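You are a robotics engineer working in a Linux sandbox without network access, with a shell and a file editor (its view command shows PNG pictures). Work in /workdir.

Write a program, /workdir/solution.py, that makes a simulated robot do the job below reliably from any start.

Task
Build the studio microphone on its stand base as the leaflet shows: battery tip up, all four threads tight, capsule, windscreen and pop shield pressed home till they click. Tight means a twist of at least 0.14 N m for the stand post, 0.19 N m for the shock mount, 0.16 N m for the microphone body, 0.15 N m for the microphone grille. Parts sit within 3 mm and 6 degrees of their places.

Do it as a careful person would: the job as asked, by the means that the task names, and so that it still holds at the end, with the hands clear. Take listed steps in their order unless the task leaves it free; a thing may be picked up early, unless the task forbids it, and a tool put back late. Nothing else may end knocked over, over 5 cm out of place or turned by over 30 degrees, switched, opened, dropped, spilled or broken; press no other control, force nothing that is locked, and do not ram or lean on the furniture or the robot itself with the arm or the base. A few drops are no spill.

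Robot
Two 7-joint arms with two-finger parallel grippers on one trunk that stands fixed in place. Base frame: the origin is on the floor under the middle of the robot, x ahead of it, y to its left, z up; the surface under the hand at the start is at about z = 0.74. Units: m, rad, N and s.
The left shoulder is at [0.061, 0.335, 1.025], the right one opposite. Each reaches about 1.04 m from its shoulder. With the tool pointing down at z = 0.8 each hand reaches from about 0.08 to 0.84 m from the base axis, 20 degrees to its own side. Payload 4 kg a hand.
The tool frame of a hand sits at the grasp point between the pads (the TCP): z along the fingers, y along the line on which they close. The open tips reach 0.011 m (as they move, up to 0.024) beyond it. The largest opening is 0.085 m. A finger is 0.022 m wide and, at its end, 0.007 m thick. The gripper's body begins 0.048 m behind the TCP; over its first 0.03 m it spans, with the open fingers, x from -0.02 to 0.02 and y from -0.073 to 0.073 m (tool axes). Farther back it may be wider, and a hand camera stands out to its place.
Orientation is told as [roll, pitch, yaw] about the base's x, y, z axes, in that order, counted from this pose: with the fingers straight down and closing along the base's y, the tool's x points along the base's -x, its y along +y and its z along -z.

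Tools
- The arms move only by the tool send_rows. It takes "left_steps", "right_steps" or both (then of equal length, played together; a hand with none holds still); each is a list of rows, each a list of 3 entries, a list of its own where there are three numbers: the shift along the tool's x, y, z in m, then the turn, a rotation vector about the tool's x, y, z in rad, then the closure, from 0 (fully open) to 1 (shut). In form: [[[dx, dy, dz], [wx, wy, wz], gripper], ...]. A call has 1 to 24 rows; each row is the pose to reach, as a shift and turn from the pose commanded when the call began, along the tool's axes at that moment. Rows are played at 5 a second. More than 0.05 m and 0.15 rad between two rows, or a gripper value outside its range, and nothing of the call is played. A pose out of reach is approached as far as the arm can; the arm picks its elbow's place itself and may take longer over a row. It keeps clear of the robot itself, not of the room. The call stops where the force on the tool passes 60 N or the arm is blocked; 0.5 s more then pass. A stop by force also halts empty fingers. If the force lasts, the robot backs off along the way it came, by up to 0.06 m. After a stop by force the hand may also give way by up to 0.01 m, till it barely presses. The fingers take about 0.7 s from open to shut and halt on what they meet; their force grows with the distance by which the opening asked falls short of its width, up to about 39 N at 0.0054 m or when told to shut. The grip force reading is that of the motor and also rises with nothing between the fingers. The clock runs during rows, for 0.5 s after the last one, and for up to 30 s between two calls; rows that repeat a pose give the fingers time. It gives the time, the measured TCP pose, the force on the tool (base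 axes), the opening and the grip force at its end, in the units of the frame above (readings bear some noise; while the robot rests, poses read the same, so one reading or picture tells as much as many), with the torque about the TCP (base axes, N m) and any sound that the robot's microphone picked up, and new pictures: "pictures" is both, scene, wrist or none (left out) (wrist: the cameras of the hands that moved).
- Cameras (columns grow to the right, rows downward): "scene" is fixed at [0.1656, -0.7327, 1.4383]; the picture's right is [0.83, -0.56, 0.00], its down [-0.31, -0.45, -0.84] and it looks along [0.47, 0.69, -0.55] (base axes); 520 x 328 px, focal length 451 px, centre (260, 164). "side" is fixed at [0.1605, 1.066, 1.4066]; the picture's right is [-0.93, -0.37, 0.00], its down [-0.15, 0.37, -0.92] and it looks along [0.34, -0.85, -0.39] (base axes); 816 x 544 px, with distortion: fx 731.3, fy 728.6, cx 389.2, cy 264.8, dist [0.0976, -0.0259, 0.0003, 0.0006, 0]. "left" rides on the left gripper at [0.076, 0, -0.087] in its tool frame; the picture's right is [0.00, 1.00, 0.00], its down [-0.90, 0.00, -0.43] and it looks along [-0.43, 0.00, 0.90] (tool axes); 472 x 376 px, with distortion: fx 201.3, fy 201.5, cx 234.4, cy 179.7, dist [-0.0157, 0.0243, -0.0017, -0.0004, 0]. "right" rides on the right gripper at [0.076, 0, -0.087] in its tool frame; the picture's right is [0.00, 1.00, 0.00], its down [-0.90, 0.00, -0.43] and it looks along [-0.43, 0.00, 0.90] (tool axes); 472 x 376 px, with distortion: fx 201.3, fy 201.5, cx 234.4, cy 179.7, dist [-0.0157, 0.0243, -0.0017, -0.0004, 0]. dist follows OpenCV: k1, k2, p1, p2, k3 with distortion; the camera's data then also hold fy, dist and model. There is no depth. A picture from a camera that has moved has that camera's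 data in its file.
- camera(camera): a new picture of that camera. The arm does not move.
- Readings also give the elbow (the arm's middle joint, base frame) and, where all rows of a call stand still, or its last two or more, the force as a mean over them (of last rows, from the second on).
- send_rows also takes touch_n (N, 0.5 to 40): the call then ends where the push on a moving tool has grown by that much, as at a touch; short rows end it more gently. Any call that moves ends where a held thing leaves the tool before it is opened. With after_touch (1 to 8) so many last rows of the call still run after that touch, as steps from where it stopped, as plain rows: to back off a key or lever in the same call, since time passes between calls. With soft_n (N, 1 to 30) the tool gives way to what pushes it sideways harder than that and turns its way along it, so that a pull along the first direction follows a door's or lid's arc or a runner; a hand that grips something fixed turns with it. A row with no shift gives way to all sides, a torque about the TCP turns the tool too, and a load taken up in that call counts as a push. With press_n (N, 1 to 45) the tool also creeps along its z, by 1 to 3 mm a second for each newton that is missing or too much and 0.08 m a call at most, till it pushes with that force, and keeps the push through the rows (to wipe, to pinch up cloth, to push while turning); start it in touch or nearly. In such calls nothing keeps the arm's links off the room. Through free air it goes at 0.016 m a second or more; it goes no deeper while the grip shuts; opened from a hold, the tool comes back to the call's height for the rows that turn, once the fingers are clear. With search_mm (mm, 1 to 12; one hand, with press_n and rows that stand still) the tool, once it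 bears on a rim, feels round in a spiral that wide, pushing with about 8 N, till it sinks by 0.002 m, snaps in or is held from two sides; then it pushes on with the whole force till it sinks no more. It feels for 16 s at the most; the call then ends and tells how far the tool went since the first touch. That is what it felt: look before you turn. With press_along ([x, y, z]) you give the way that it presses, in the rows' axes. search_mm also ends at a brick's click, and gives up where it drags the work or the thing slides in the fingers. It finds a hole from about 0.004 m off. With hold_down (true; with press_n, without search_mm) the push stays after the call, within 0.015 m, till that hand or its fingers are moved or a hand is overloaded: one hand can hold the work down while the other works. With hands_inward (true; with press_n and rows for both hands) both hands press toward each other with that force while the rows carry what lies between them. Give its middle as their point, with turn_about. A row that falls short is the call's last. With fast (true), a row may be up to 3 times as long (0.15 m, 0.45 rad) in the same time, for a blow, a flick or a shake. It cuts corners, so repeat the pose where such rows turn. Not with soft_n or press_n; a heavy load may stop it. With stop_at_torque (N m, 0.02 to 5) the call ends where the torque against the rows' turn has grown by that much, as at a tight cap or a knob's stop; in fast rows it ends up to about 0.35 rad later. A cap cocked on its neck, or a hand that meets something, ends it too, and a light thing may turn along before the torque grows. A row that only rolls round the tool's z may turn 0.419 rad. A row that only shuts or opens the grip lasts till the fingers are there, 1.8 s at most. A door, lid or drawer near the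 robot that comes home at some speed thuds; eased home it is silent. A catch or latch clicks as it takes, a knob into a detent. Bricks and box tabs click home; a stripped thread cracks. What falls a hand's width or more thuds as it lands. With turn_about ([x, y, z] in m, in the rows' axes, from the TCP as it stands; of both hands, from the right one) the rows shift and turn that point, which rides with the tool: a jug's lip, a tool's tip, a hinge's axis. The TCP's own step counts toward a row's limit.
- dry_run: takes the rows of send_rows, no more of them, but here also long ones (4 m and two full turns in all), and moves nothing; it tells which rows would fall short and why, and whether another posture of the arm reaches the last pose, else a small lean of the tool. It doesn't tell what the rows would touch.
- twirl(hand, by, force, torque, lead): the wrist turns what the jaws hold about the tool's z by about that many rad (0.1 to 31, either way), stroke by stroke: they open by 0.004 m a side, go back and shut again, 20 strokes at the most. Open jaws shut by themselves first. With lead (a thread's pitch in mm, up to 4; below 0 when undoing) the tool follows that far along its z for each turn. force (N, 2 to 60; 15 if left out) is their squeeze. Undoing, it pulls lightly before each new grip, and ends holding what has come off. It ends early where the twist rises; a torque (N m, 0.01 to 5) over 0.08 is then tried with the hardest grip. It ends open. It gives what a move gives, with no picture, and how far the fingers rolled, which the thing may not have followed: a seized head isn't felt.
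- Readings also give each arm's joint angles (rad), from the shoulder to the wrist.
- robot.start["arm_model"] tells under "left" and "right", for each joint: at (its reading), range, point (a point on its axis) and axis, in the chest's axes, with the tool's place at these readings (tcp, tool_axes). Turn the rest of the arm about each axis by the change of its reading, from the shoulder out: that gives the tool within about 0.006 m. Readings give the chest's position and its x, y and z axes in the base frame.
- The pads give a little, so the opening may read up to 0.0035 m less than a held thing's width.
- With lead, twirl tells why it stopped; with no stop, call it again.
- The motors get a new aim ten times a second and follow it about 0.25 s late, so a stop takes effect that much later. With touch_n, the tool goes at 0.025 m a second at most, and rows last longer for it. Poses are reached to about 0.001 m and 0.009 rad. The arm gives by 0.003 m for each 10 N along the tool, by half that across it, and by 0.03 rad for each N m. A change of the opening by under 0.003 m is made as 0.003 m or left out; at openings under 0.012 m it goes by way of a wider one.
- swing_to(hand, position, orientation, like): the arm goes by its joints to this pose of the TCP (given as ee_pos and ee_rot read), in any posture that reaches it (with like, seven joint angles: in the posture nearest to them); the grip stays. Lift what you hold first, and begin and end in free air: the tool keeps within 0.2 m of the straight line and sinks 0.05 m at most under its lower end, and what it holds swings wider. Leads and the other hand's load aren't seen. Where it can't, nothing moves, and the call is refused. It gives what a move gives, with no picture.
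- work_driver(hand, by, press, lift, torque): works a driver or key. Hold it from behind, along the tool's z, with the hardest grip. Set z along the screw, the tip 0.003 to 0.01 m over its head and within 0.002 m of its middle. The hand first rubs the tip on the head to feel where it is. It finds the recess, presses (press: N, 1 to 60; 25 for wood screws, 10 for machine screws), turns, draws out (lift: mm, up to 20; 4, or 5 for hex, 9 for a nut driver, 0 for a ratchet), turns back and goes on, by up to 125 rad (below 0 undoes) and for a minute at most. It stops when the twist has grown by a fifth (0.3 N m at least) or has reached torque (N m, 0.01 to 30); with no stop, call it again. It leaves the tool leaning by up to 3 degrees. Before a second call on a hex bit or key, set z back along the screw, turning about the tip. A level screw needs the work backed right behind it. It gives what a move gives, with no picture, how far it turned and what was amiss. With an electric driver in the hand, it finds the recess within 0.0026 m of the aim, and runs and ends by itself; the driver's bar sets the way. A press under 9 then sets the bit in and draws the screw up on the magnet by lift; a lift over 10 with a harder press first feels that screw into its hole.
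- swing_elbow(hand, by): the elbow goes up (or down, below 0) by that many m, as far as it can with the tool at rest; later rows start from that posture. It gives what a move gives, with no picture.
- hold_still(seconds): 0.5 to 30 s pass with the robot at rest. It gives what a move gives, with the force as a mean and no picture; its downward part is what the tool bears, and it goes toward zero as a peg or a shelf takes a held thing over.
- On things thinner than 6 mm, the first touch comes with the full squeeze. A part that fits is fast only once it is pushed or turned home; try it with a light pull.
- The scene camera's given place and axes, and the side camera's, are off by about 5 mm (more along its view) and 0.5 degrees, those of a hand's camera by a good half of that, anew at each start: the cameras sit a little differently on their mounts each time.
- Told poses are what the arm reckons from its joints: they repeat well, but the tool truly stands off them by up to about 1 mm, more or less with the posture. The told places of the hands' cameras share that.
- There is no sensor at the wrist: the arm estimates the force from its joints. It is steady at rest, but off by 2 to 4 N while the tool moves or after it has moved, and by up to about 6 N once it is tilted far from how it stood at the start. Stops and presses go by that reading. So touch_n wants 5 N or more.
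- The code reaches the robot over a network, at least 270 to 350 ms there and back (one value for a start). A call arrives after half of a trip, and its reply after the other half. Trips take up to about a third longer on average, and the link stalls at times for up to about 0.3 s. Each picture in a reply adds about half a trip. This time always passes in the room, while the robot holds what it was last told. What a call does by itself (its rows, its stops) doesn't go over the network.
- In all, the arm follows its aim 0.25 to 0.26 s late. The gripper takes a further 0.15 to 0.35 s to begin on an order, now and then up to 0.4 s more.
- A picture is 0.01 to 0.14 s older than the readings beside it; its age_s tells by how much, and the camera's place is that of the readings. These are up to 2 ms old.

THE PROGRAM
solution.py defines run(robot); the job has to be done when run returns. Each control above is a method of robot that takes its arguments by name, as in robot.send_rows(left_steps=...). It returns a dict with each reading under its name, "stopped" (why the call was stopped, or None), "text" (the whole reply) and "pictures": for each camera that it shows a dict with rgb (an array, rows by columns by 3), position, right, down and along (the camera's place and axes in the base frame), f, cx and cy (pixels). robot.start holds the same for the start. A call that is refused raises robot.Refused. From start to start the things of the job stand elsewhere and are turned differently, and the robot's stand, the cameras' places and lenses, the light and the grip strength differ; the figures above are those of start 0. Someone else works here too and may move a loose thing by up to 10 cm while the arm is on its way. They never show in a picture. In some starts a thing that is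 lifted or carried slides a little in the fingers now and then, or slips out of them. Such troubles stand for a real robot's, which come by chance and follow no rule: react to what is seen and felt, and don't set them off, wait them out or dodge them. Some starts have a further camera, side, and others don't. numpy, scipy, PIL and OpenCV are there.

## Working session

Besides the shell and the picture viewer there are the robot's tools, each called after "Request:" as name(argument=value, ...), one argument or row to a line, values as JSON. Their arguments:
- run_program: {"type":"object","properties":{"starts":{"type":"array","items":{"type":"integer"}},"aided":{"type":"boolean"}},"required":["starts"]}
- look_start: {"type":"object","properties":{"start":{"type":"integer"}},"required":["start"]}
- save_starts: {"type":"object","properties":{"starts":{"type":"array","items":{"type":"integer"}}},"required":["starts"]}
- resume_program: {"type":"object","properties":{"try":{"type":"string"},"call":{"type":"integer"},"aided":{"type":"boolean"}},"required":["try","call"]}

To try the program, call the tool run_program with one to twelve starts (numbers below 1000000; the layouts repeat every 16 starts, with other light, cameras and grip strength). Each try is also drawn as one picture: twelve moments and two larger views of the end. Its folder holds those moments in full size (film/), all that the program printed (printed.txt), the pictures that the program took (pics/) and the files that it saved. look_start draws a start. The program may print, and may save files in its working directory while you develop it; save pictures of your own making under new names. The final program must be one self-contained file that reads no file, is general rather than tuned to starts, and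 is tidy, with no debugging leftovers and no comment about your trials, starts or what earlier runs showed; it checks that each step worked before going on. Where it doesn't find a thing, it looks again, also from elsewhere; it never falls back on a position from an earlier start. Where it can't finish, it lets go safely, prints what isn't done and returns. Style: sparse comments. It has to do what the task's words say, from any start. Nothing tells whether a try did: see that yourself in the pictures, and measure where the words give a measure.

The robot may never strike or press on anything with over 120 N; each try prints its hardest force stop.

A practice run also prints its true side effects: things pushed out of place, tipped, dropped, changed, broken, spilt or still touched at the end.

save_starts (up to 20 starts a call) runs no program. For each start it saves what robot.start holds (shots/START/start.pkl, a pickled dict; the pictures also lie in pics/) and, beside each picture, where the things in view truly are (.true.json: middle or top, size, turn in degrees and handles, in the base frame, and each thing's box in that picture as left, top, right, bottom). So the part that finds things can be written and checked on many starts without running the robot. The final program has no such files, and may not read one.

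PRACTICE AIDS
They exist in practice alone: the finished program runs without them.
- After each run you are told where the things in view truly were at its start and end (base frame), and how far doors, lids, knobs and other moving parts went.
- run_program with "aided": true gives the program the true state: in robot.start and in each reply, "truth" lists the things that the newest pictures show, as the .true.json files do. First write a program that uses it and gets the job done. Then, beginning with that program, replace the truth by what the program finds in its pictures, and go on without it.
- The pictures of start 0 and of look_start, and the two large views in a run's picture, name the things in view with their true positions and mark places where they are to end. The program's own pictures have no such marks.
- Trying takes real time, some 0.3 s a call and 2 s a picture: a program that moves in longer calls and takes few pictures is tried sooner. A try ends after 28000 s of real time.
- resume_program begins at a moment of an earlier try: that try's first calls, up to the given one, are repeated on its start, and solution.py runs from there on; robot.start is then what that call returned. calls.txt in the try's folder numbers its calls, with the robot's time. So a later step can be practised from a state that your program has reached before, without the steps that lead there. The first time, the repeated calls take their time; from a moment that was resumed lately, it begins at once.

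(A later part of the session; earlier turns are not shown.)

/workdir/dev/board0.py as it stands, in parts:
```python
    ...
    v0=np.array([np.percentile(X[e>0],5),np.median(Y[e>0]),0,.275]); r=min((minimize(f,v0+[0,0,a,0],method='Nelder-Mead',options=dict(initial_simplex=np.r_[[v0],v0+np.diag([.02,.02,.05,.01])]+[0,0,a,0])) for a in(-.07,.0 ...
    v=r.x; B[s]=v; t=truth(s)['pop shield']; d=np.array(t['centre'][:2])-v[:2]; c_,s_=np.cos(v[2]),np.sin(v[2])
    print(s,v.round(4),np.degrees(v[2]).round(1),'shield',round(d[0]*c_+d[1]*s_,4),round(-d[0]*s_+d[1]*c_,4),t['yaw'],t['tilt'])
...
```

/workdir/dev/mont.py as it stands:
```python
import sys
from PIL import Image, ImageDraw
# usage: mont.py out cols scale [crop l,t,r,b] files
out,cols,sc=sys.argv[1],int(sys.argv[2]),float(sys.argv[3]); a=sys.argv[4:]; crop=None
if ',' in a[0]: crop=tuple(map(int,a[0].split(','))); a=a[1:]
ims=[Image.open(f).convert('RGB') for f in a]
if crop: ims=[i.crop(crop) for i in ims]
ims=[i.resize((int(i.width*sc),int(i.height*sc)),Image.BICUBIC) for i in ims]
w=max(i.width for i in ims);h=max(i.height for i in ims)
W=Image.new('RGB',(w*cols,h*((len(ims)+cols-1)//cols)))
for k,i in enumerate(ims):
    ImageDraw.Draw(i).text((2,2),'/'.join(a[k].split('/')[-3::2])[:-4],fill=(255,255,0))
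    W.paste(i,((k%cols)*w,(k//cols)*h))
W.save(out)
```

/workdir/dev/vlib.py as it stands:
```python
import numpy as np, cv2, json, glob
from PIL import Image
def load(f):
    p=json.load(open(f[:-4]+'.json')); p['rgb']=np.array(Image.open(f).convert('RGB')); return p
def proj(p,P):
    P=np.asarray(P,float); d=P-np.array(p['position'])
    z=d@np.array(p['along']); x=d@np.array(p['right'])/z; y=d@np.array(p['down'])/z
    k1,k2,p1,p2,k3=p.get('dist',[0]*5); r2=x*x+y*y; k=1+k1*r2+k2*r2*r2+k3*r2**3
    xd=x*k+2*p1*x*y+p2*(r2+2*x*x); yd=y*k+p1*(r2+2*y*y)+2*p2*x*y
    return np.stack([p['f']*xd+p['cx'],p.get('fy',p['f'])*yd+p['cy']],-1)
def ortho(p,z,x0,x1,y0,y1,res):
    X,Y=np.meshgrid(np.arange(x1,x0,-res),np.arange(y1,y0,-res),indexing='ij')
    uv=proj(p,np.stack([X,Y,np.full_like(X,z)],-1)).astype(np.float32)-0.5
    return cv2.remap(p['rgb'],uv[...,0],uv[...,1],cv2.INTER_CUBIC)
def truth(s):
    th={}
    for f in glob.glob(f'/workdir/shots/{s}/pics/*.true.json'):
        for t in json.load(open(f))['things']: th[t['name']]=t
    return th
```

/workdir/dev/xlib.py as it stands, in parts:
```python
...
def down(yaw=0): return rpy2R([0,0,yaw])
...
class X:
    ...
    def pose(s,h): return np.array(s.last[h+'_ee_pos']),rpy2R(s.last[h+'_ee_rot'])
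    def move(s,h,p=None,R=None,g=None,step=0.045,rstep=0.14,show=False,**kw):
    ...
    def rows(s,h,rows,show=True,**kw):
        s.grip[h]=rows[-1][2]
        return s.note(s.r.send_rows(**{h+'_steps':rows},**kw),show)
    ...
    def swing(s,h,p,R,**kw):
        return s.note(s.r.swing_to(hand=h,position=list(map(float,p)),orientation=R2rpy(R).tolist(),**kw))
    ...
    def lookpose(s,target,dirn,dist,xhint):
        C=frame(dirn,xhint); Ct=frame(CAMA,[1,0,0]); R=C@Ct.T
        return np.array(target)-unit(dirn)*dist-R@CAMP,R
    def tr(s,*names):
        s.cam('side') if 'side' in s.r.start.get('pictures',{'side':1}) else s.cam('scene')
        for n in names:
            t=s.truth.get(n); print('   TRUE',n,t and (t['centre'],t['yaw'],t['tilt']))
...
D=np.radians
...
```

View /tmp/m.png

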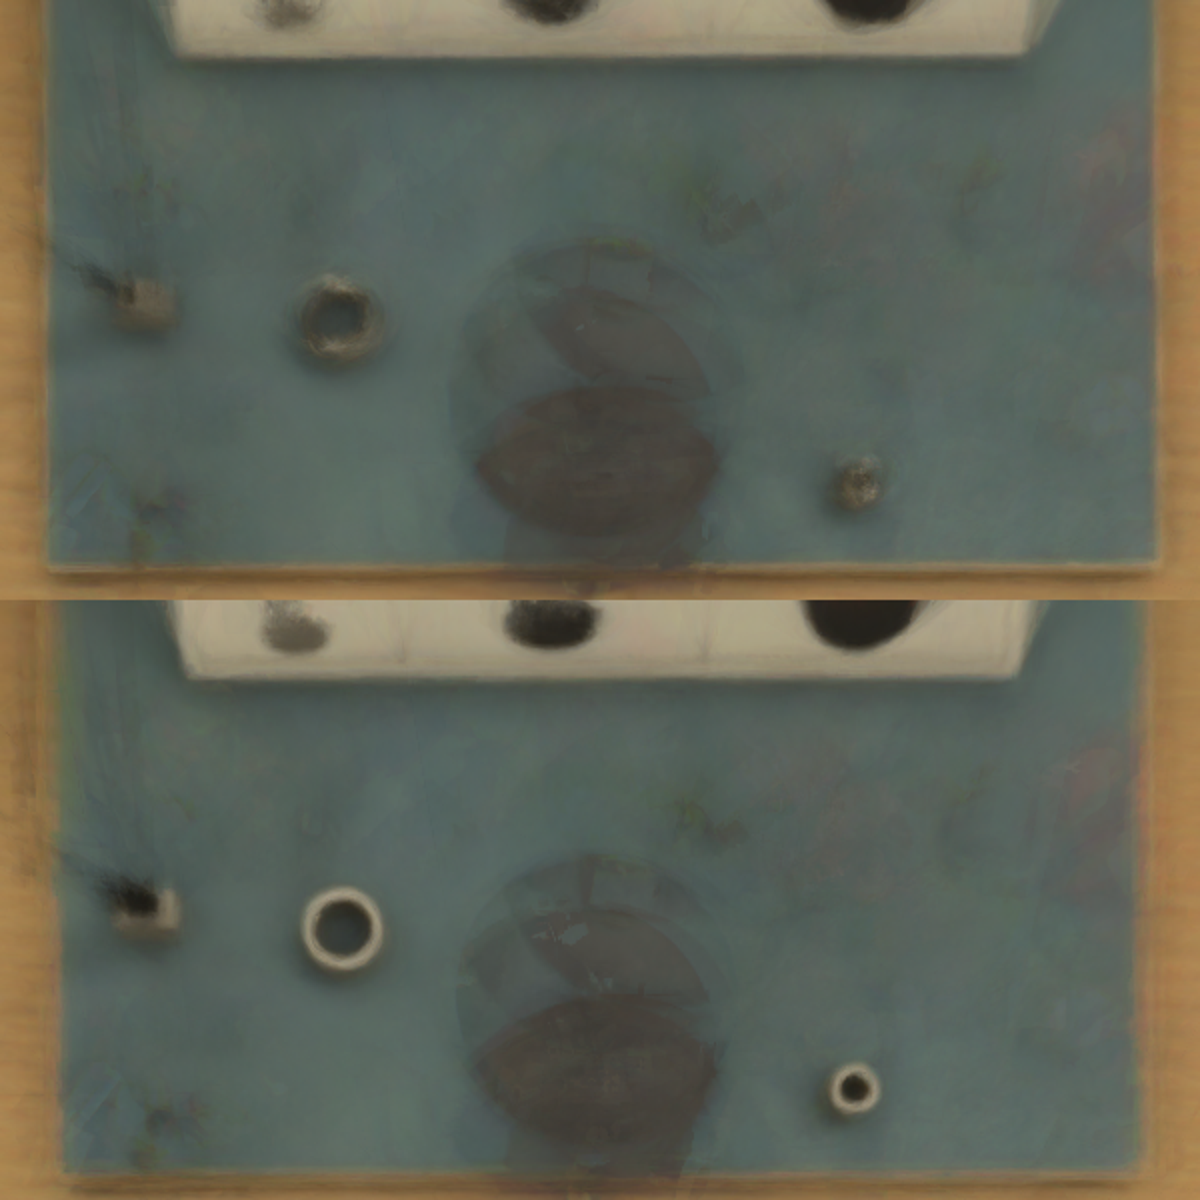

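```bash
cd /workdir && cat > src/1_model.py <<'E'
"""Build the studio microphone on its stand base.

The wrist cameras find the parts by fitting solid models to the colours they see. The base is
set flat on the free strip of desk; each part is stood up, taken from above, and screwed or
pressed onto it. Lengths are in metres, except in the tables of shapes, which are in mm.
"""
from dataclasses import dataclass

import cv2
import numpy as np
from scipy.spatial.transform import Rotation

DESK, MAT = 0.740, 0.752
UP = np.array([0.0, 0.0, 1.0])
TOOL_DOWN = np.diag([-1.0, 1.0, -1.0])
SIDES = {"left": 1, "right": -1}


# ---------------------------------------------------------------- geometry

def norm(v):
    return np.linalg.norm(v, axis=-1)


def unit(v):
    return v / np.maximum(norm(v), 1e-9)[..., None]


def turn(vector):
    return Rotation.from_rotvec(vector).as_matrix()


def angle_between(a, b):
    return np.arccos(np.clip(np.sum(a * b, axis=-1), -1, 1))


def heading(angle):
    return np.stack([np.cos(angle), np.sin(angle), np.zeros_like(angle)], axis=-1)


def frame(z, x):
    """Axes with the given z, and x as near to the given one as can be."""
    z, x = np.broadcast_arrays(unit(z), x)
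    y = unit(np.cross(z, x))
    return np.stack([np.cross(y, z), y, z], axis=-1)


def placed(points, p, R):
    return points @ np.swapaxes(R, -1, -2) + p[..., None, :]


def grid(*axes):
    return np.stack(np.meshgrid(*axes, indexing="ij"), axis=-1).reshape(-1, len(axes))


def climb(score, steps, halvings):
    """Pattern search from zero; score takes a batch of parameter vectors."""
    best = np.zeros(len(steps))
    top = score(best[None])[0]
    moves = np.concatenate([np.diag(steps), -np.diag(steps)])
    for _ in range(halvings + 1):
        for _ in range(12):
            gains = score(best + moves) - top
            if gains.max() <= 0:
                break
            joint = best + moves.T @ np.maximum(gains, 0) / gains.max()
            joint_gain = score(joint[None])[0] - top
            best = joint if joint_gain > gains.max() else best + moves[gains.argmax()]
            top += max(joint_gain, gains.max())
        moves = moves / 2
    return best, top


# ---------------------------------------------------------------- shapes

(UNKNOWN, WOOD, TEAL, PAPER, GREY, BLACK, CORD, STEEL, BRASS, GOLD, WHITE, GREEN, MESH,
 FOAM) = range(14)


class Piece:
    """A convex solid of one material: an upright cylinder, or a box if it has half sizes."""

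    def __init__(self, material, low, high, size, top=None, at=(0, 0), across=False):
        self.material, self.round = material, np.isscalar(size)
        self.centre = np.array([*at, (low + high) / 2]) / 1000
        self.axes = np.eye(3)[:, [1, 2, 0]] if across else np.eye(3)
        self.half = np.array([*np.broadcast_to(size, 2), (high - low) / 2]) / 1000
        if self.round:
            outline = heading(np.linspace(0, 2 * np.pi, 40 if size > 30 else 20, endpoint=False))
        else:
            outline = grid([-1, 1], [-1, 1], [0])
        taper = 1 if top is None else top / size
        self.ends = (outline - UP) * self.half, (outline * taper + UP) * self.half

    def points(self, spacing=1.0):
        share = np.linspace(0, 1, 2 + int(2 * self.half[2] / spacing))[:, None, None]
        points = (self.ends[0] * (1 - share) + self.ends[1] * share).reshape(-1, 3)
        return placed(points, self.centre, self.axes)

    def distance(self, points):
        q = np.abs((points - self.centre) @ self.axes)
        if self.round:
            q[..., 0], q[..., 1] = np.hypot(q[..., 0], q[..., 1]), -1
        q -= self.half
        return norm(np.maximum(q, 0)) + np.minimum(q.max(axis=-1), 0)


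class Thing:
    """Pieces stacked along z from the thing's bottom; p and R place it, p is None if lost."""

    def __init__(self, name, pieces):
        self.name, self.p, self.R = name, None, np.eye(3)
        self.shape(pieces)

    def shape(self, pieces):
        self.pieces = pieces
        corners = [piece.points() for piece in pieces]
        self.corners = np.concatenate(corners)
        self.cuts = np.cumsum([0] + [len(c) for c in corners])
        self.levels = np.array([piece.centre[2] for piece in pieces])
        self.solids = [piece for piece in pieces if piece.half[2] > 0]
        self.skin = np.concatenate([piece.points(0.008) for piece in self.solids])
        self.length = self.corners[:, 2].max()
        self.radius = norm(self.corners[:, :2]).max()
        self.round = all(piece.round for piece in pieces)

    @property
    def axis(self):
        return self.R[:, 2]

    @property
    def middle(self):
        return self.p + self.axis * self.length / 2

    def distance(self, points):
        """Signed distance of points; beyond a few centimetres only a lower bound."""
        result = norm(points - self.middle) - np.hypot(self.radius, self.length / 2)
        near = result < 0.04
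        local = (points[near] - self.p) @ self.R
        result[near] = np.min([piece.distance(local) for piece in self.solids], axis=0)
        return result


SOCKET_REACH = 0.054
SHAPES = {
    "base": [Piece(GREY, 0, 14, 70), Piece(GREY, 14, 26, 13), Piece(STEEL, 26, 36, 4.7),
             Piece(BLACK, 14, 34, (8, 11), at=(54, 0)), Piece(STEEL, 34, 34, (8, 11), at=(54, 0)),
             Piece(BLACK, 34.1, 34.1, (3.5, 6.5), at=(54, 0))],
    "post": [Piece(BLACK, 0, 0, 5), Piece(STEEL, 0, 42, 11), Piece(STEEL, 42, 52, 4.7)],
    "shock mount": [Piece(BLACK, 0, 34, 27.5), Piece(CORD, 34, 34, 25),
                    Piece(BLACK, 34.1, 34.1, 17)],
    "body": [Piece(STEEL, 0, 18, 13.5), Piece(BRASS, 18, 40, 22), Piece(BLACK, 40, 44, 22),
             Piece(BRASS, 44, 68, 22), Piece(GOLD, 68, 78, 18), Piece(BLACK, 78, 78, 7.5)],
    "battery": [Piece(GREEN, 0, 37, 7), Piece(WHITE, 37, 50, 7)],
    "capsule": [Piece(BLACK, 0, 0, 7.5), Piece(WHITE, 0, 22, 13.2), Piece(GOLD, 22, 34, 10.5)],
    "grille": [Piece(BLACK, 0, 0, 18.5), Piece(STEEL, 0, 9, 21.4), Piece(MESH, 9, 42, 21),
               Piece(MESH, 42, 51, 21, top=15), Piece(MESH, 51, 56, 15, top=6)],
    "windscreen": [Piece(FOAM, 0, 45, 28.5), Piece(FOAM, 45, 55, 28.5, top=22)],
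    "pop shield": [Piece(STEEL, 0, 18, (2.5, 5.5)), Piece(BLACK, 18, 58, (6, 8)),
                   Piece(BLACK, 58, 138, 3), Piece(BLACK, 174, 182, 40, across=True)],
}

# The mat's own axes: x from its front edge toward the leaflet, y to the left, z from its top.
MAT_HALF_WIDTH = 0.275
LEAFLET_FOOT, LEAFLET_HALF_WIDTH, LEAFLET_LEAN = 0.25, 0.215, np.radians(32)
HOLDER = np.array([0.121, 0.227, 0.0])
FIXTURES = {
    "small ring": ((0.036, -0.127, 0), [Piece(WHITE, 0, 14, 12), Piece(UNKNOWN, 14, 14, 7)]),
    "large ring": ((0.116, 0.129, 0), [Piece(WHITE, 0, 14, 20.5), Piece(UNKNOWN, 14, 14, 14)]),
    "holder": (HOLDER, [Piece(WHITE, 0, 18, (10, 13))]),
}
E
cat > dev/p1.py <<'E'
import sys; sys.path.insert(0,'dev')
from vlib import *
exec(open('src/1_model.py').read())
def show(f,items,sc=5,w=60):
    p=load(f); out=[]
    for n,P,R in items:
        t=Thing(n,SHAPES[n]); uv0=proj(p,P+R[:,2]*t.length/2).astype(int)
        im=cv2.warpAffine(p['rgb'],np.array([[sc,0,sc*(w-uv0[0])+sc/2-.5],[0,sc,sc*(w-uv0[1])+sc/2-.5]],float),(2*w*sc,2*w*sc),flags=cv2.INTER_CUBIC)
        out.append(im)
    return out
E
cat > solution.py <<'E'
import sys; sys.path.insert(0,'/workdir/dev')
from xlib import *
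def run(robot):
    x=X(robot); x.tr()
    for h,s in(('right',-1),('left',1)):
        x.move(h,[0.4,0.33*s,1.1],down(D(30*s)),g=0)
    T=dict(x.truth)
    for n in ('stand post','microphone body','microphone capsule','microphone grille','foam windscreen','shock mount','microphone battery','stand base','pop shield'):
        c=np.array(T[n]['centre']); h='left' if c[1]>-.03 else 'right'; s=1 if h=='left' else -1
        if n=='pop shield':
            c[2]=0.8; dirs=[([1,0,-.5],[0,0,1],.2),([.5,-1,-.6],[0,0,1],.22)]
        elif T[n]['tilt']>45: dirs=[([0.02,0,-1],[-1,0,0],.17)]
        else: dirs=[([.5,0,-1],[-1,0,0],.2)]
        for d,xh,dist in dirs:
            p,R=x.lookpose(c,d,dist,xh)
            if n=='pop shield': h='right' if d[1]==0 else 'left'; x.swing(h,[.42,.1 if h=='right' else .4,1.0],R)
            q=x.pose(h)[0]; x.move(h,[q[0],q[1],1.02]); x.move(h,[p[0],p[1],1.02],R); x.move(h,p,R,touch_n=None) if 0 else x.move(h,p,R)
            x.rows(h,[[Z,Z,0]],False,pictures='wrist'); print(n,c)
            x.move(h,[p[0],p[1],1.02])
        s=1 if h=='left' else -1
        x.swing(h,[0.4,0.36*s,1.1],down(D(30*s)))
E
echo
```

```text
(no output)
```

Request:
run_program(
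  starts=[8],
  aided=true,
)

```text
start 8: the program ran to its end; ended at 149 s after 67 calls; force stops 0; side effects: none; picture: runs/020_start8/film.png
truly, at the start (base frame, m): stand base middle [0.506, -0.111, 0.768], turned -11.0 degrees; microphone battery middle [0.503, -0.351, 0.765], turned 132.0 degrees; stand post middle [0.556, 0.05, 0.763], turned -60.0 degrees; shock mount middle [0.509, 0.134, 0.769], turned -43.0 degrees; microphone body middle [0.704, -0.123, 0.774], turned -161.0 degrees; microphone capsule middle [0.59, -0.355, 0.765], turned -118.0 degrees; microphone grille middle [0.616, -0.232, 0.774], turned 170.0 degrees; foam windscreen middle [0.696, -0.33, 0.779], turned 7.0 degrees; pop shield middle [0.616, 0.111, 0.861], turned -87.0 degrees; tuner box middle [0.433, -0.528, 0.749], turned -3.0 degrees
truly, at the end (base frame, m): stand base middle [0.506, -0.111, 0.768], turned -11.0 degrees; microphone battery middle [0.503, -0.351, 0.765], turned 132.0 degrees; stand post middle [0.556, 0.05, 0.763], turned -60.0 degrees; shock mount middle [0.509, 0.134, 0.769], turned -43.0 degrees; microphone body middle [0.704, -0.123, 0.774], turned -161.0 degrees; microphone capsule middle [0.59, -0.355, 0.765], turned -118.0 degrees; microphone grille middle [0.616, -0.232, 0.774], turned 170.0 degrees; foam windscreen middle [0.696, -0.33, 0.779], turned 7.0 degrees; pop shield middle [0.626, 0.112, 0.861], turned -87.0 degrees; blue plug middle [0.554, 0.347, 0.747], turned -90.0 degrees; yellow plug middle [0.539, 0.431, 0.747], turned -90.0 degrees; blue plug middle [0.554, 0.387, 0.747], turned -90.0 degrees; yellow plug middle [0.539, 0.471, 0.747], turned -90.0 degrees; blue patch lead middle [0.674, 0.367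, 0.743]; microphone board middle [0.767, -0.11, 0.754], turned -87.0 degrees; leaflet middle [0.851, -0.105, 0.885], turned -87.0 degrees
truly, parts that move: mailer left inner wall turns from 90 (shut) to 0 (open) degrees: 0 at the start, 0 to 0 on the way, 0 at the end; mailer left lid wing turns from 90 (shut) to 0 (open) degrees: 0 at the start, 0 to 0 on the way, 0 at the end; mailer left back ear turns from 90 (shut) to 0 (open) degrees: 0 at the start, 0 to 0 on the way, 0 at the end
stand post [0.556 0.05  0.763]
microphone body [ 0.704 -0.123  0.774]
microphone capsule [ 0.59  -0.355  0.765]
microphone grille [ 0.616 -0.232  0.774]
foam windscreen [ 0.696 -0.33   0.779]
shock mount [0.509 0.134 0.769]
microphone battery [ 0.503 -0.351  0.765]
stand base [ 0.506 -0.111  0.768]
pop shield [0.616 0.111 0.8  ]
pop shield [0.616 0.111 0.8  ]
```

```bash
cd /workdir && python dev/mont.py /tmp/a.png 4 4 175,120,295,240 $(ls runs/020_start8/pics/*.png | grep -E 'left|right' | grep -v /000 | head -8) && python dev/mont.py /tmp/b.png 2 2.5 40,40,424,376 $(ls runs/020_start8/pics/*.png | grep -E 'left|right' | tail -2) && python -c "
from PIL import Image
a=Image.open('/tmp/a.png');b=Image.open('/tmp/b.png');W=Image.new('RGB',(1920,a.height+b.height));W.paste(a,(0,0));W.paste(b,(0,a.height));W.save('/tmp/m.png')"
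```

```text
(no output)
```

View /tmp/m.png

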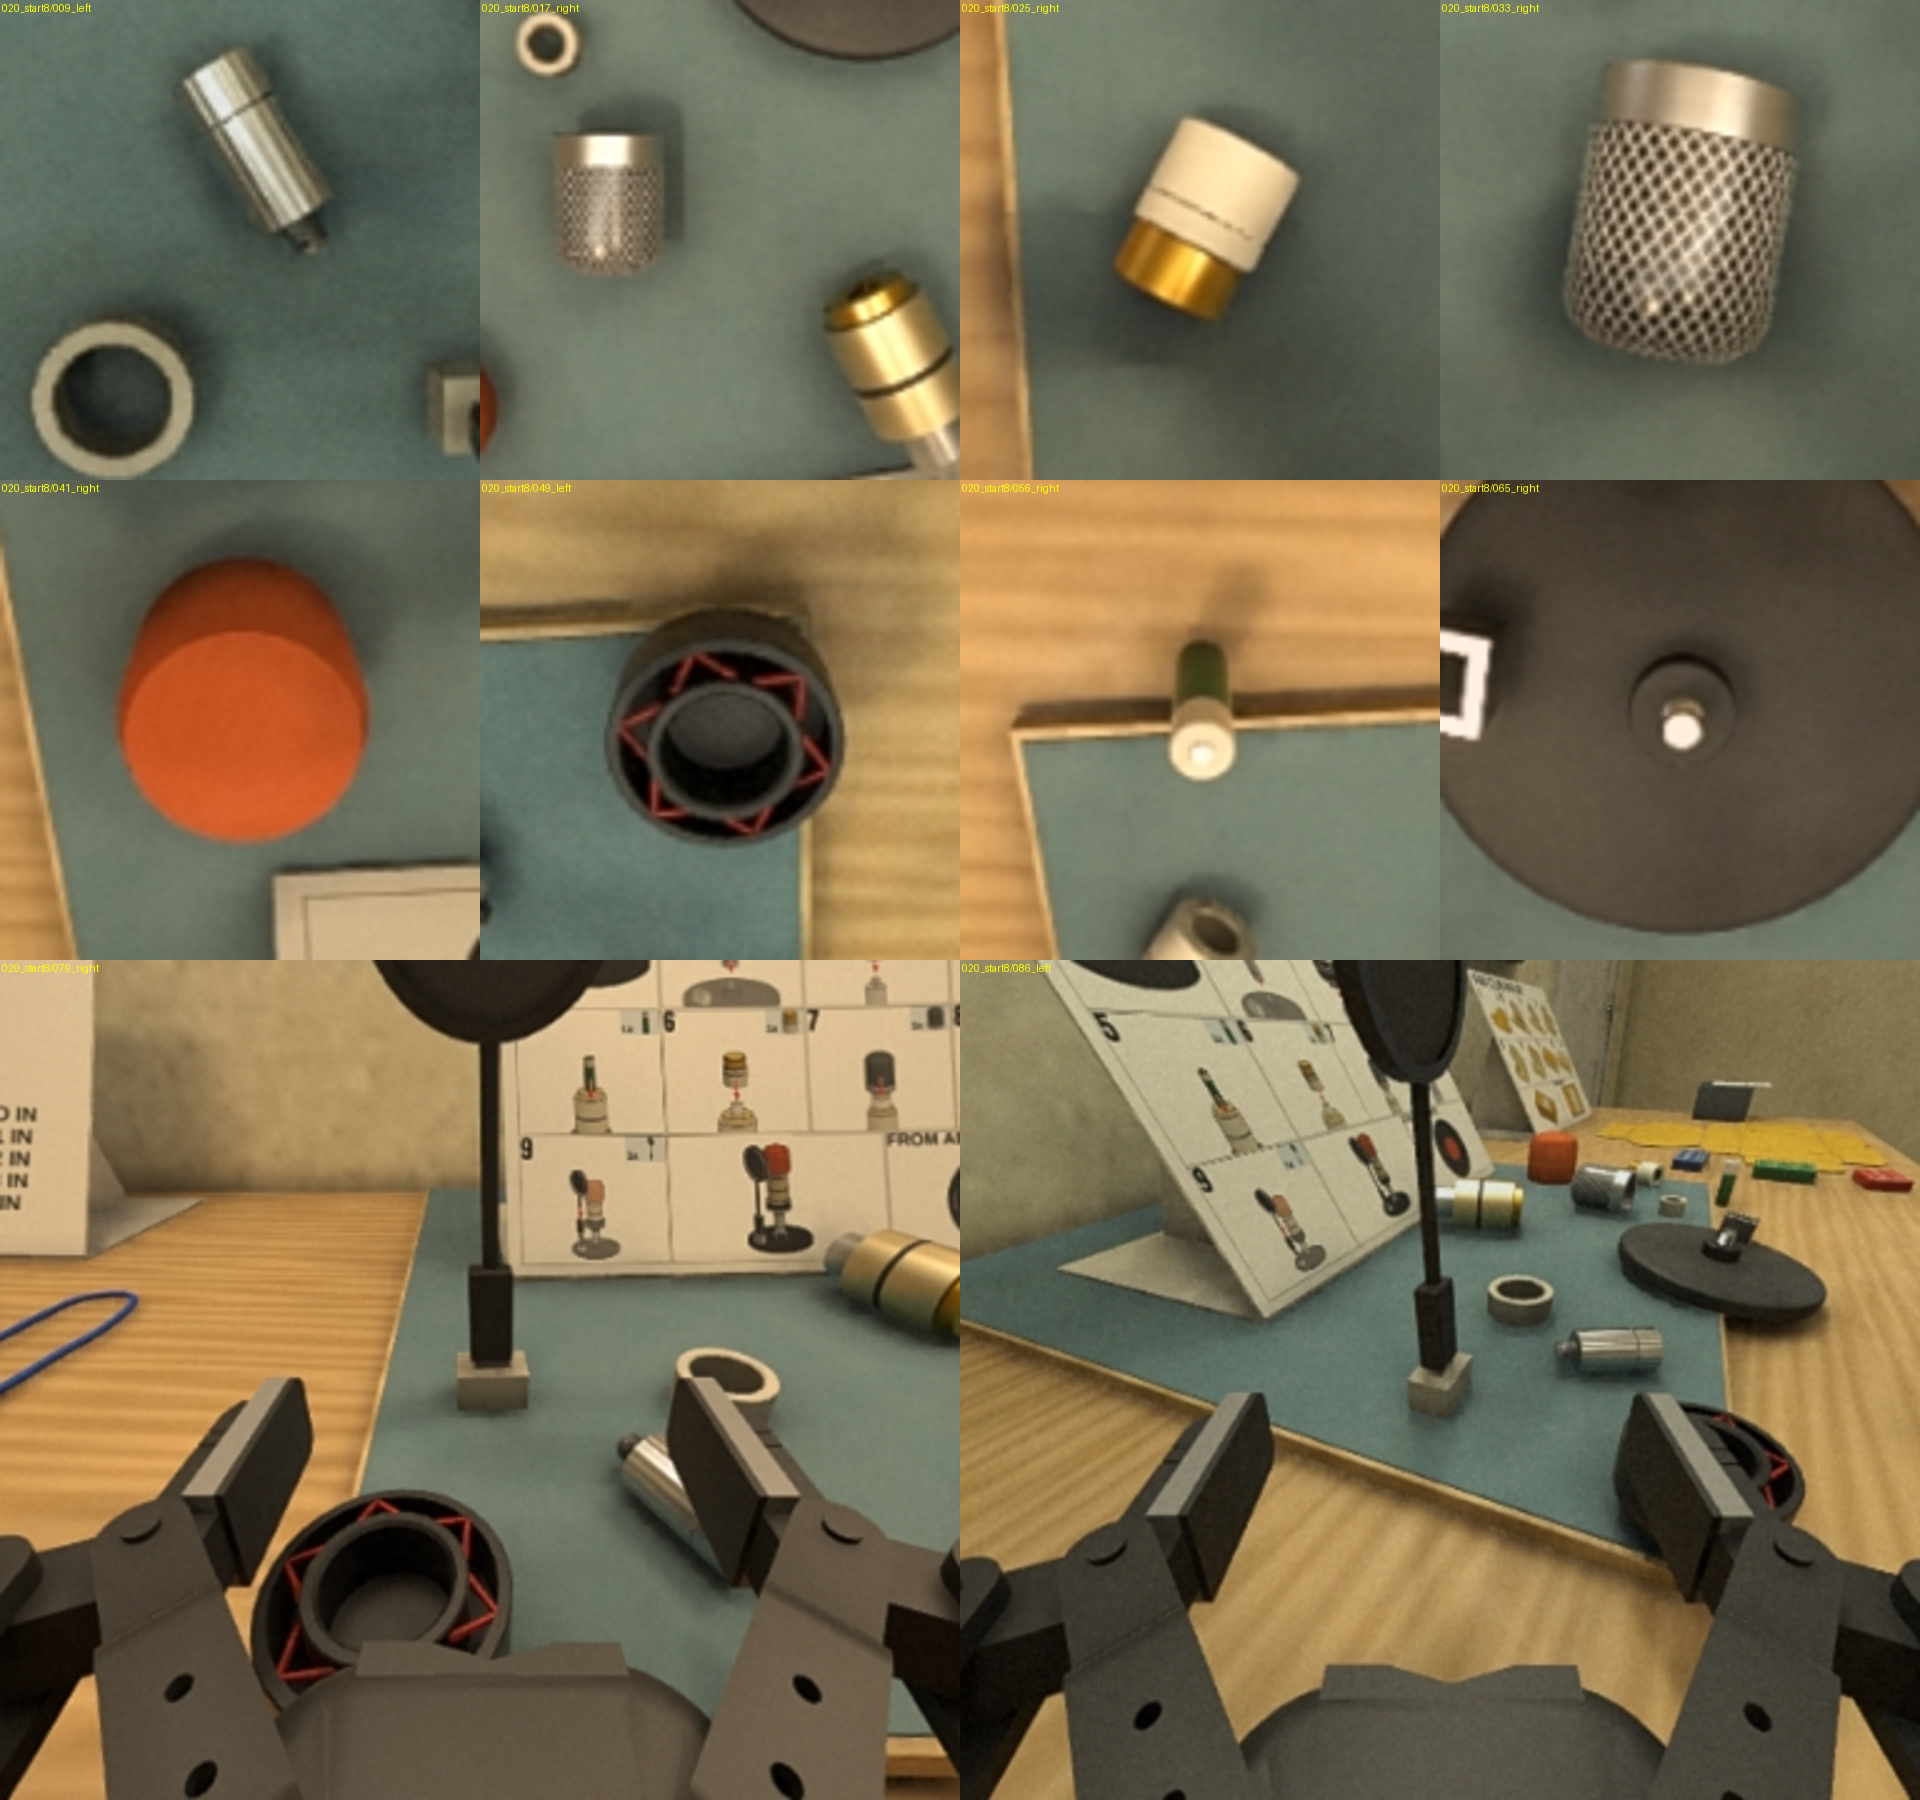

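```bash
cd /workdir && python - <<'E'
import sys; sys.path.insert(0,'dev')
from vlib import *
acc=[]
for s in range(16):
    for h in('left','right'):
        ims=[np.array(Image.open(f).convert('RGB')).astype(float) for f in sorted(glob.glob(f'surv/{s}/pics/*_{h}.png'))]
        a=np.array([cv2.GaussianBlur(i,(0,0),1) for i in ims]); lum=a.mean(3); ref=np.array([np.median(l[:150]) for l in lum])[:,None,None]
        ch=np.abs(np.log((a[...,0]+10)/(a[...,2]+10))-.2)
        m=((lum<.55*ref).sum(0)>=4).astype(np.uint8); m[:170]=0
        m=cv2.morphologyEx(m,cv2.MORPH_OPEN,np.ones((5,5))); n,l=cv2.connectedComponents(m); m=np.isin(l,l[-1][l[-1]>0])
        acc.append(m)
a=np.mean(acc,0); im=np.dstack([a*255,(a>.04)*120,a*255]).astype(np.uint8)
half=np.array([(66,318),(72,296),(84,296),(50,232),(55,202),(82,202),(122,242),(150,268),(190,274),(240,318),(240,380),(0,380),(0,300),(62,300)])
half=np.array([(0,298),(66,298),(74,280),(56,238),(58,203),(84,203),(126,250),(140,268),(186,270),(240,316),(240,380)])
poly=np.r_[half*[1,1],half[::-1]*[-1,1]]+[234,0]
cv2.polylines(im,[poly.astype(np.int32)],True,(255,255,0))
Image.fromarray(im[170:]).resize((1416,618),Image.NEAREST).save('/tmp/m.png')
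E
```

```text
(no output)
```

View /tmp/m.png

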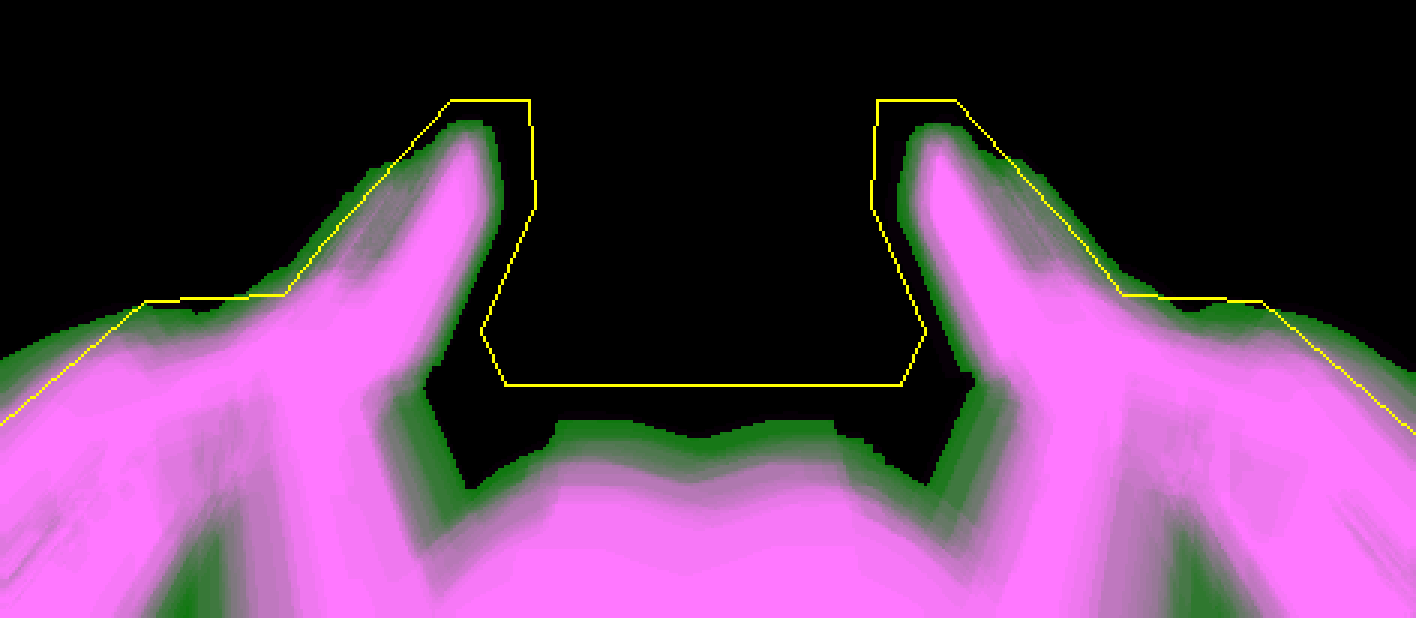

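```bash
cd /workdir && python - <<'E'
s=open('src/1_model.py').read()
s=s.replace('Piece(FOAM, 0, 45, 28.5), Piece(FOAM, 45, 55, 28.5, top=22)','Piece(FOAM, 0, 48, 28.5), Piece(FOAM, 48, 55, 28.5, top=26)')
s=s.replace('''    "holder": (HOLDER, [Piece(WHITE, 0, 18, (10, 13))]),''','''    "holder": (HOLDER, [Piece(WHITE, 0, 14, (9, 12))]),''')
open('src/1_model.py','w').write(s)
E
cat > src/2_colours.py <<'E'


# ---------------------------------------------------------------- pictures

# Gaussians over log(red / green), log(blue / green), log(green) and grain, with the wood and
# the mat of each picture brought to one colour: material, weight, four means, four spreads.
COLOURS = np.array([
    [UNKNOWN, .05, .1, -.2, 4.4, -2.2, .5, .5, .9, 1],
    [WOOD, 1, .26, -.52, 5.0, -3, .04, .06, .3, 1],
    [TEAL, 1, -.2, .02, 4.7, -3, .05, .05, .3, 1],
    [PAPER, 1, .05, -.12, 5.2, -3, .04, .04, .2, 1],
    [GREY, 1, .07, -.03, 4.35, -3, .05, .05, .25, 1],
    [BLACK, 1, .08, -.05, 3.7, -2, .08, .08, .3, 1],
    [CORD, 1, .25, -.05, 3.7, -2, .2, .08, .3, 1],
    [STEEL, 1, .05, -.08, 4.9, -2, .07, .08, .4, 1],
    [BRASS, 1, .13, -.4, 4.9, -2, .07, .12, .4, 1],
    [GOLD, 1, .25, -1, 4.8, -2, .1, .3, .4, 1],
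    [WHITE, 1, .07, -.16, 5.15, -2, .04, .06, .3, 1],
    [GREEN, 1, -.45, -.3, 4.1, -2, .2, .15, .3, 1],
    [MESH, 1, .04, -.06, 4.65, -2, .05, .06, .25, 1],
    [FOAM, 1, .75, -.55, 4.4, -3, .1, .12, .3, 1],
])
GROUND_COLOURS = {WOOD: (0.26, -0.52, 5.0), TEAL: (-0.2, 0.02, 4.7)}
E
cat > src/3_vision.py <<'E'
FINGER_OUTLINE = np.array([(0, 306), (86, 306), (63, 238), (66, 207), (82, 207), (114, 223),
                           (146, 260), (192, 268), (240, 288), (240, 380), (0, 380)])


class View:
    """A wrist picture taken with open fingers, undistorted, with the odds of each material."""

    def __init__(self, picture, correction):
        self.focal = np.array([picture["f"], picture.get("fy", picture["f"])])
        self.centre = np.array([picture["cx"], picture["cy"]]) - 0.5
        axes = np.column_stack([picture["right"], picture["down"], picture["along"]])
        self.p = np.array(picture["position"]) + axes @ correction[:3]
        self.R = axes @ turn(correction[3:])
        matrix = np.eye(3)
        matrix[:2] = np.column_stack([np.diag(self.focal), self.centre])
        lens = np.array(picture.get("dist", [0.0] * 5))
        rgb = np.ascontiguousarray(picture["rgb"], dtype=np.uint8)
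        self.size = np.array(rgb.shape[1::-1])
        seen = np.full(rgb.shape[:2], 255, np.uint8)
        for side in (-1, 1):
            cv2.fillPoly(seen, [(FINGER_OUTLINE * [side, 1] + [234, 0]).astype(np.int32)], 0)
        self.seen = cv2.undistort(seen, matrix, lens) == 255
        logs = np.log(cv2.undistort(rgb, matrix, lens).astype(np.float32) + 8)
        green = logs[..., 1]
        chroma = cv2.GaussianBlur(logs[..., [0, 2]] - green[..., None], (0, 0), 0.7)
        grain = cv2.GaussianBlur(np.abs(green - cv2.GaussianBlur(green, (0, 0), 1.5)), (0, 0), 1.5)
        self.colour = np.dstack([chroma, green, np.log(grain + 0.02)])

    def project(self, points):
        local = (points - self.p) @ self.R
        return local[..., :2] / np.maximum(local[..., 2:], 1e-3) * self.focal + self.centre

    def sample(self, image, points):
        """The image's values where the points appear, and which of them are seen at all."""
        pixels = np.rint(self.project(points)).astype(int)
        inside = np.clip(pixels, 0, self.size - 1)
        at = inside[:, 1], inside[:, 0]
        return image[at], self.seen[at] & (inside == pixels).all(axis=1)

    def classify(self, mat):
        pixels = grid(np.arange(self.size[1]), np.arange(self.size[0]))[:, ::-1]
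        rays = np.c_[(pixels - self.centre) / self.focal, np.ones(len(pixels))] @ self.R.T
        self.ground = mat.backdrop(self.p, rays).reshape(self.seen.shape)
        self.balance()
        mean, spread = COLOURS[:, 2:6], COLOURS[:, 6:]
        x = self.colour.reshape(-1, 4)
        log_density = (x ** 2 @ (-0.5 / spread ** 2).T + x @ (mean / spread ** 2).T
                       - np.sum(0.5 * (mean / spread) ** 2 + np.log(spread), axis=1))
        density = np.exp(log_density - log_density.max(axis=1, keepdims=True))
        odds = density @ (COLOURS[:, 1:2] * (COLOURS[:, :1] == np.arange(FOAM + 1)))
        odds = np.log(odds / odds.sum(axis=1, keepdims=True) + 0.02)
        self.odds = odds.astype(np.float32).reshape(*self.seen.shape, -1)

    def balance(self):
        offsets = np.concatenate([self.colour[self.seen & (self.ground == material)][::7, :3] - usual
                                  for material, usual in GROUND_COLOURS.items()])
        if len(offsets) > 100:
            cast = np.median(offsets, axis=0)
            for reach in (0.25, 0.12):
                cast = np.median(offsets[norm(offsets[:, :2] - cast[:2]) <= reach], axis=0)
            self.colour[..., :3] -= np.nan_to_num(cast)

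    def paint(self, thing, p, R, margin=0):
        """For each pose: a window of the picture, and 1 + the material expected in it or 0."""
        pixels = self.project(placed(thing.corners, p, R))
        low = np.clip(pixels.min(axis=1) - margin, 0, self.size).astype(int)
        high = np.clip(pixels.max(axis=1) + margin + 2, 0, self.size).astype(int)
        fixed = np.rint(np.clip(pixels - low[:, None], -2000, 2000) * 16).astype(np.int32)
        level = np.sum((self.p - p) * R[:, :, 2], axis=1)
        orders = np.argsort(-np.abs(thing.levels - level[:, None]), axis=1)
        for (u0, v0), (u1, v1), corners, order in zip(low, high, fixed, orders):
            labels = np.zeros((v1 - v0, u1 - u0), np.uint8)
            for i in order if labels.size else ():
                hull = cv2.convexHull(corners[thing.cuts[i]:thing.cuts[i + 1]])
                cv2.fillConvexPoly(labels, hull, 1 + thing.pieces[i].material, shift=4)
            yield (slice(v0, v1), slice(u0, u1)), labels


class Mat:
    """The mat with the leaflet that leans on it."""

    def __init__(self, views):
        cells = grid(np.arange(0.25, 1.0, 0.004), np.arange(-0.7, 0.7, 0.004), [MAT])
        votes = np.zeros(len(cells))
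        samples = [view.sample(view.colour[..., 1] - view.colour[..., 0], cells) for view in views]
        wood = np.percentile(np.concatenate([blue[seen] for blue, seen in samples]), 35)
        for blue, seen in samples:
            votes += seen * ((blue > wood + 0.75) * 1.0 - (blue < wood + 0.3))
        cells, votes = cells[votes != 0], np.sign(votes[votes != 0])
        near = cells[(votes > 0) & (cells[:, 0] > 0.38)]
        if len(near) < 1500:
            raise Trouble("the mat was not found")
        guess = np.array([np.percentile(near[:, 0], 10), np.median(near[:, 1]), 0.0])

        def agreement(change):
            x, y, yaw = guess + change
            self.p, self.R = np.array([x, y, MAT]), turn(UP * yaw)
            return votes @ np.clip(0.5 - self.outside(self.local(cells)) / 0.004, 0, 1)

        best, _ = climb(lambda changes: np.array([agreement(c) for c in changes]),
                        [0.02, 0.02, 0.04], 5)
        agreement(best)
        self.leaflet_normal = np.array([-np.cos(LEAFLET_LEAN), 0, np.sin(LEAFLET_LEAN)])

    def local(self, points):
        return (points - self.p) @ self.R

    @staticmethod
    def outside(local):
        return np.maximum(-local[..., 0], np.abs(local[..., 1]) - MAT_HALF_WIDTH)

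    def height(self, points):
        return np.where(self.outside(self.local(points)) < 0.001, MAT, DESK)

    def before_leaflet(self, local):
        return (local - [LEAFLET_FOOT, 0, 0]) @ self.leaflet_normal

    def backdrop(self, origin, rays):
        """The material that each ray meets where no part is in the way."""
        origin, rays = self.local(origin), rays @ self.R
        hits = origin + rays * (origin[2] / np.maximum(-rays[:, 2:], 1e-6))
        ground = np.where(self.outside(hits) < 0, TEAL, WOOD)
        ground[(hits[:, 0] < -0.25) | (hits[:, 0] > 0.48) | (np.abs(hits[:, 1]) > 0.9)] = UNKNOWN
        closing = np.maximum(-rays @ self.leaflet_normal, 1e-6)
        hits = origin + rays * (self.before_leaflet(origin) / closing)[:, None]
        ground[(np.abs(hits[:, 1]) < LEAFLET_HALF_WIDTH) & (np.abs(hits[:, 2] - 0.135) < 0.135)] = PAPER
        return ground


class Trouble(Exception):
    """A step did not work."""
E
cat > dev/sl.py <<'E'
"""loads the src parts as one module"""
import glob,types,sys
sys.path.insert(0,'/workdir/dev')
src=''.join(open(f).read() for f in sorted(glob.glob('/workdir/src/[0-9]*.py')))
open('/workdir/dev/_sol.py','w').write(src)
from _sol import *
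import _sol as S
import vlib, json, pickle, time
from PIL import Image
FULL={'base':'stand base','post':'stand post','shock mount':'shock mount','body':'microphone body','battery':'microphone battery','capsule':'microphone capsule','grille':'microphone grille','windscreen':'foam windscreen','pop shield':'pop shield'}
def picfiles(d): return [f for f in sorted(glob.glob(f'{d}/pics/*.png')) if '/000' not in f and ('left' in f or 'right' in f)]
def mkview(f):
    p=vlib.load(f); v=View(p,np.zeros(6)); v.file=f
    K=np.array([[v.focal[0],0,v.centre[0]],[0,v.focal[1],v.centre[1]],[0,0,1]]); v.rgb=cv2.undistort(p['rgb'],K,np.array(p['dist'])); return v
def views(s): return [mkview(f) for f in picfiles(f'/workdir/surv/{s}')]
PAL=np.array([(255,0,255),(200,160,100),(70,120,120),(230,230,200),(90,90,90),(0,0,0),(120,0,0),(170,190,255),(200,200,60),(255,200,0),(255,255,255),(0,160,0),(130,100,200),(255,80,0)],np.uint8)
def crop(v,t,p=None,R=None,sc=4,w=40,lines=True):
    p=t.p if p is None else p; R=t.R if R is None else R
    c=v.project(p+R[:,2]*t.length/2); M=np.array([[sc,0,sc*(w-c[0])],[0,sc,sc*(w-c[1])]],float)
    im=cv2.warpAffine(v.rgb,M,(2*w*sc,2*w*sc),flags=cv2.INTER_CUBIC)
    uv=(v.project(placed(t.corners,p,R))-c+w)*sc
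    for i in range(len(t.pieces)*lines):
        cv2.polylines(im,[cv2.convexHull(np.clip(uv[t.cuts[i]:t.cuts[i+1]]*16,-1e5,1e5).astype(np.int32))],True,(0,255,255),1,cv2.LINE_AA,4)
    return im
def sheet(ims,cols,out='/tmp/m.png'):
    h=max(i.shape[0] for i in ims);w=max(i.shape[1] for i in ims); W=np.zeros((h*((len(ims)+cols-1)//cols),w*cols,3),np.uint8)
    for k,i in enumerate(ims): W[k//cols*h:k//cols*h+i.shape[0],k%cols*w:k%cols*w+i.shape[1]]=i
    Image.fromarray(W).save(out)
E
cat > dev/t1.py <<'E'
from sl import *
B=pickle.load(open('dev/B.pkl','rb')); ims=[]
for s in range(16):
    t=time.time(); V=views(s); t1=time.time(); m=Mat(V); t2=time.time()
    v=V[2]; v.classify(m)
    print(s,(m.p[:2]-B[s][:2]).round(4),np.degrees(np.arctan2(m.R[1,0],m.R[0,0])-B[s][2]).round(1),'t %.2f %.2f %.2f'%(t1-t,t2-t1,time.time()-t2),[np.median(v.colour[v.seen&(v.ground==g)],0).round(2) for g in(WOOD,TEAL,PAPER)])
    if s in(0,8,10,13): ims+=[v.rgb[:300],PAL[v.odds.argmax(2)][:300]]
sheet(ims,4)
E
python dev/t1.py
```

```text
0 [ 0.0023 -0.0034] 0.2 t 0.12 0.08 0.11 [array([ 0.26, -0.51,  4.98, -3.32], dtype=float32), array([-0.11, -0.13,  4.78, -3.67], dtype=float32), array([ 0.09, -0.25,  5.29, -3.03], dtype=float32)]
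1 [ 0.0017 -0.0017] 0.2 t 0.10 0.07 0.06 [array([ 0.19, -0.39,  4.95, -3.13], dtype=float32), array([-0.2 ,  0.02,  4.71, -3.53], dtype=float32), array([-0.01, -0.07,  5.37, -3.2 ], dtype=float32)]
2 [-0.     0.002] -0.5 t 0.10 0.09 0.04 [array([ 0.25, -0.5 ,  4.96, -3.12], dtype=float32), array([-0.13, -0.11,  4.75, -3.39], dtype=float32), array([ 0.08, -0.23,  5.26, -2.85], dtype=float32)]
3 [ 0.0036 -0.0029] 0.1 t 0.10 0.07 0.05 [array([ 0.18, -0.39,  4.86, -3.2 ], dtype=float32), array([-0.19,  0.01,  4.7 , -3.28], dtype=float32), array([ 0.01, -0.08,  5.19, -3.17], dtype=float32)]
4 [0.0002 0.0003] 0.1 t 0.10 0.07 0.06 [array([ 0.17, -0.38,  4.94, -3.22], dtype=float32), array([-0.19,  0.02,  4.69, -3.61], dtype=float32), array([-0.  , -0.07,  5.19, -3.05], dtype=float32)]
5 [0.0008 0.0013] -0.2 t 0.10 0.09 0.05 [array([ 0.17, -0.37,  4.95, -3.28], dtype=float32), array([-0.19,  0.02,  4.67, -3.66], dtype=float32), array([ 0.  , -0.08,  5.19, -3.3 ], dtype=float32)]
6 [ 0.0015 -0.0019] 0.4 t 0.11 0.07 0.04 [array([ 0.2 , -0.39,  4.9 , -3.22], dtype=float32), array([-0.19,  0.01,  4.69, -3.55], dtype=float32), array([-0.  , -0.08,  5.34, -3.26], dtype=float32)]
7 [ 0.0008 -0.    ] 0.1 t 0.10 0.06 0.05 [array([ 0.25, -0.51,  4.96, -3.25], dtype=float32), array([-0.13, -0.12,  4.78, -3.54], dtype=float32), array([ 0.08, -0.23,  5.24, -2.99], dtype=float32)]
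8 [ 0.0014 -0.0007] 0.0 t 0.10 0.08 0.04 [array([ 0.17, -0.38,  4.83, -3.18], dtype=float32), array([-0.19,  0.02,  4.68, -3.57], dtype=float32), array([ 0.  , -0.07,  5.13, -3.12], dtype=float32)]
9 [ 0.001 -0.   ] -0.0 t 0.10 0.07 0.08 [array([ 0.18, -0.39,  4.9 , -3.27], dtype=float32), array([-0.19,  0.02,  4.69, -3.55], dtype=float32), array([ 0.01, -0.08,  5.23, -3.19], dtype=float32)]
10 [0.0022 0.0006] -0.4 t 0.09 0.08 0.04 [array([ 0.17, -0.37,  4.92, -3.28], dtype=float32), array([-0.19,  0.02,  4.67, -3.67], dtype=float32), array([ 0.01, -0.09,  5.14, -3.29], dtype=float32)]
11 [ 0.001  -0.0019] -0.0 t 0.10 0.07 0.04 [array([ 0.18, -0.37,  4.82, -3.26], dtype=float32), array([-0.19,  0.01,  4.69, -3.42], dtype=float32), array([ 0.01, -0.09,  5.13, -3.16], dtype=float32)]
12 [ 0.0011 -0.0011] -0.1 t 0.10 0.08 0.05 [array([ 0.26, -0.52,  5.  , -3.3 ], dtype=float32), array([-0.11, -0.13,  4.72, -3.61], dtype=float32), array([ 0.09, -0.22,  5.22, -3.02], dtype=float32)]
13 [ 0.0002 -0.0031] 0.5 t 0.10 0.09 0.04 [array([ 0.18, -0.38,  4.87, -3.02], dtype=float32), array([-0.19,  0.02,  4.71, -3.38], dtype=float32), array([ 0.01, -0.09,  5.22, -2.94], dtype=float32)]
14 [ 0.0019 -0.0008] 0.0 t 0.10 0.07 0.05 [array([ 0.24, -0.48,  4.94, -3.08], dtype=float32), array([-0.13, -0.09,  4.74, -3.33], dtype=float32), array([ 0.06, -0.19,  5.26, -2.86], dtype=float32)]
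15 [ 0.0009 -0.0021] 0.1 t 0.10 0.07 0.04 [array([ 0.26, -0.51,  4.98, -3.28], dtype=float32), array([-0.11, -0.12,  4.72, -3.37], dtype=float32), array([ 0.09, -0.22,  5.24, -3.08], dtype=float32)]
```

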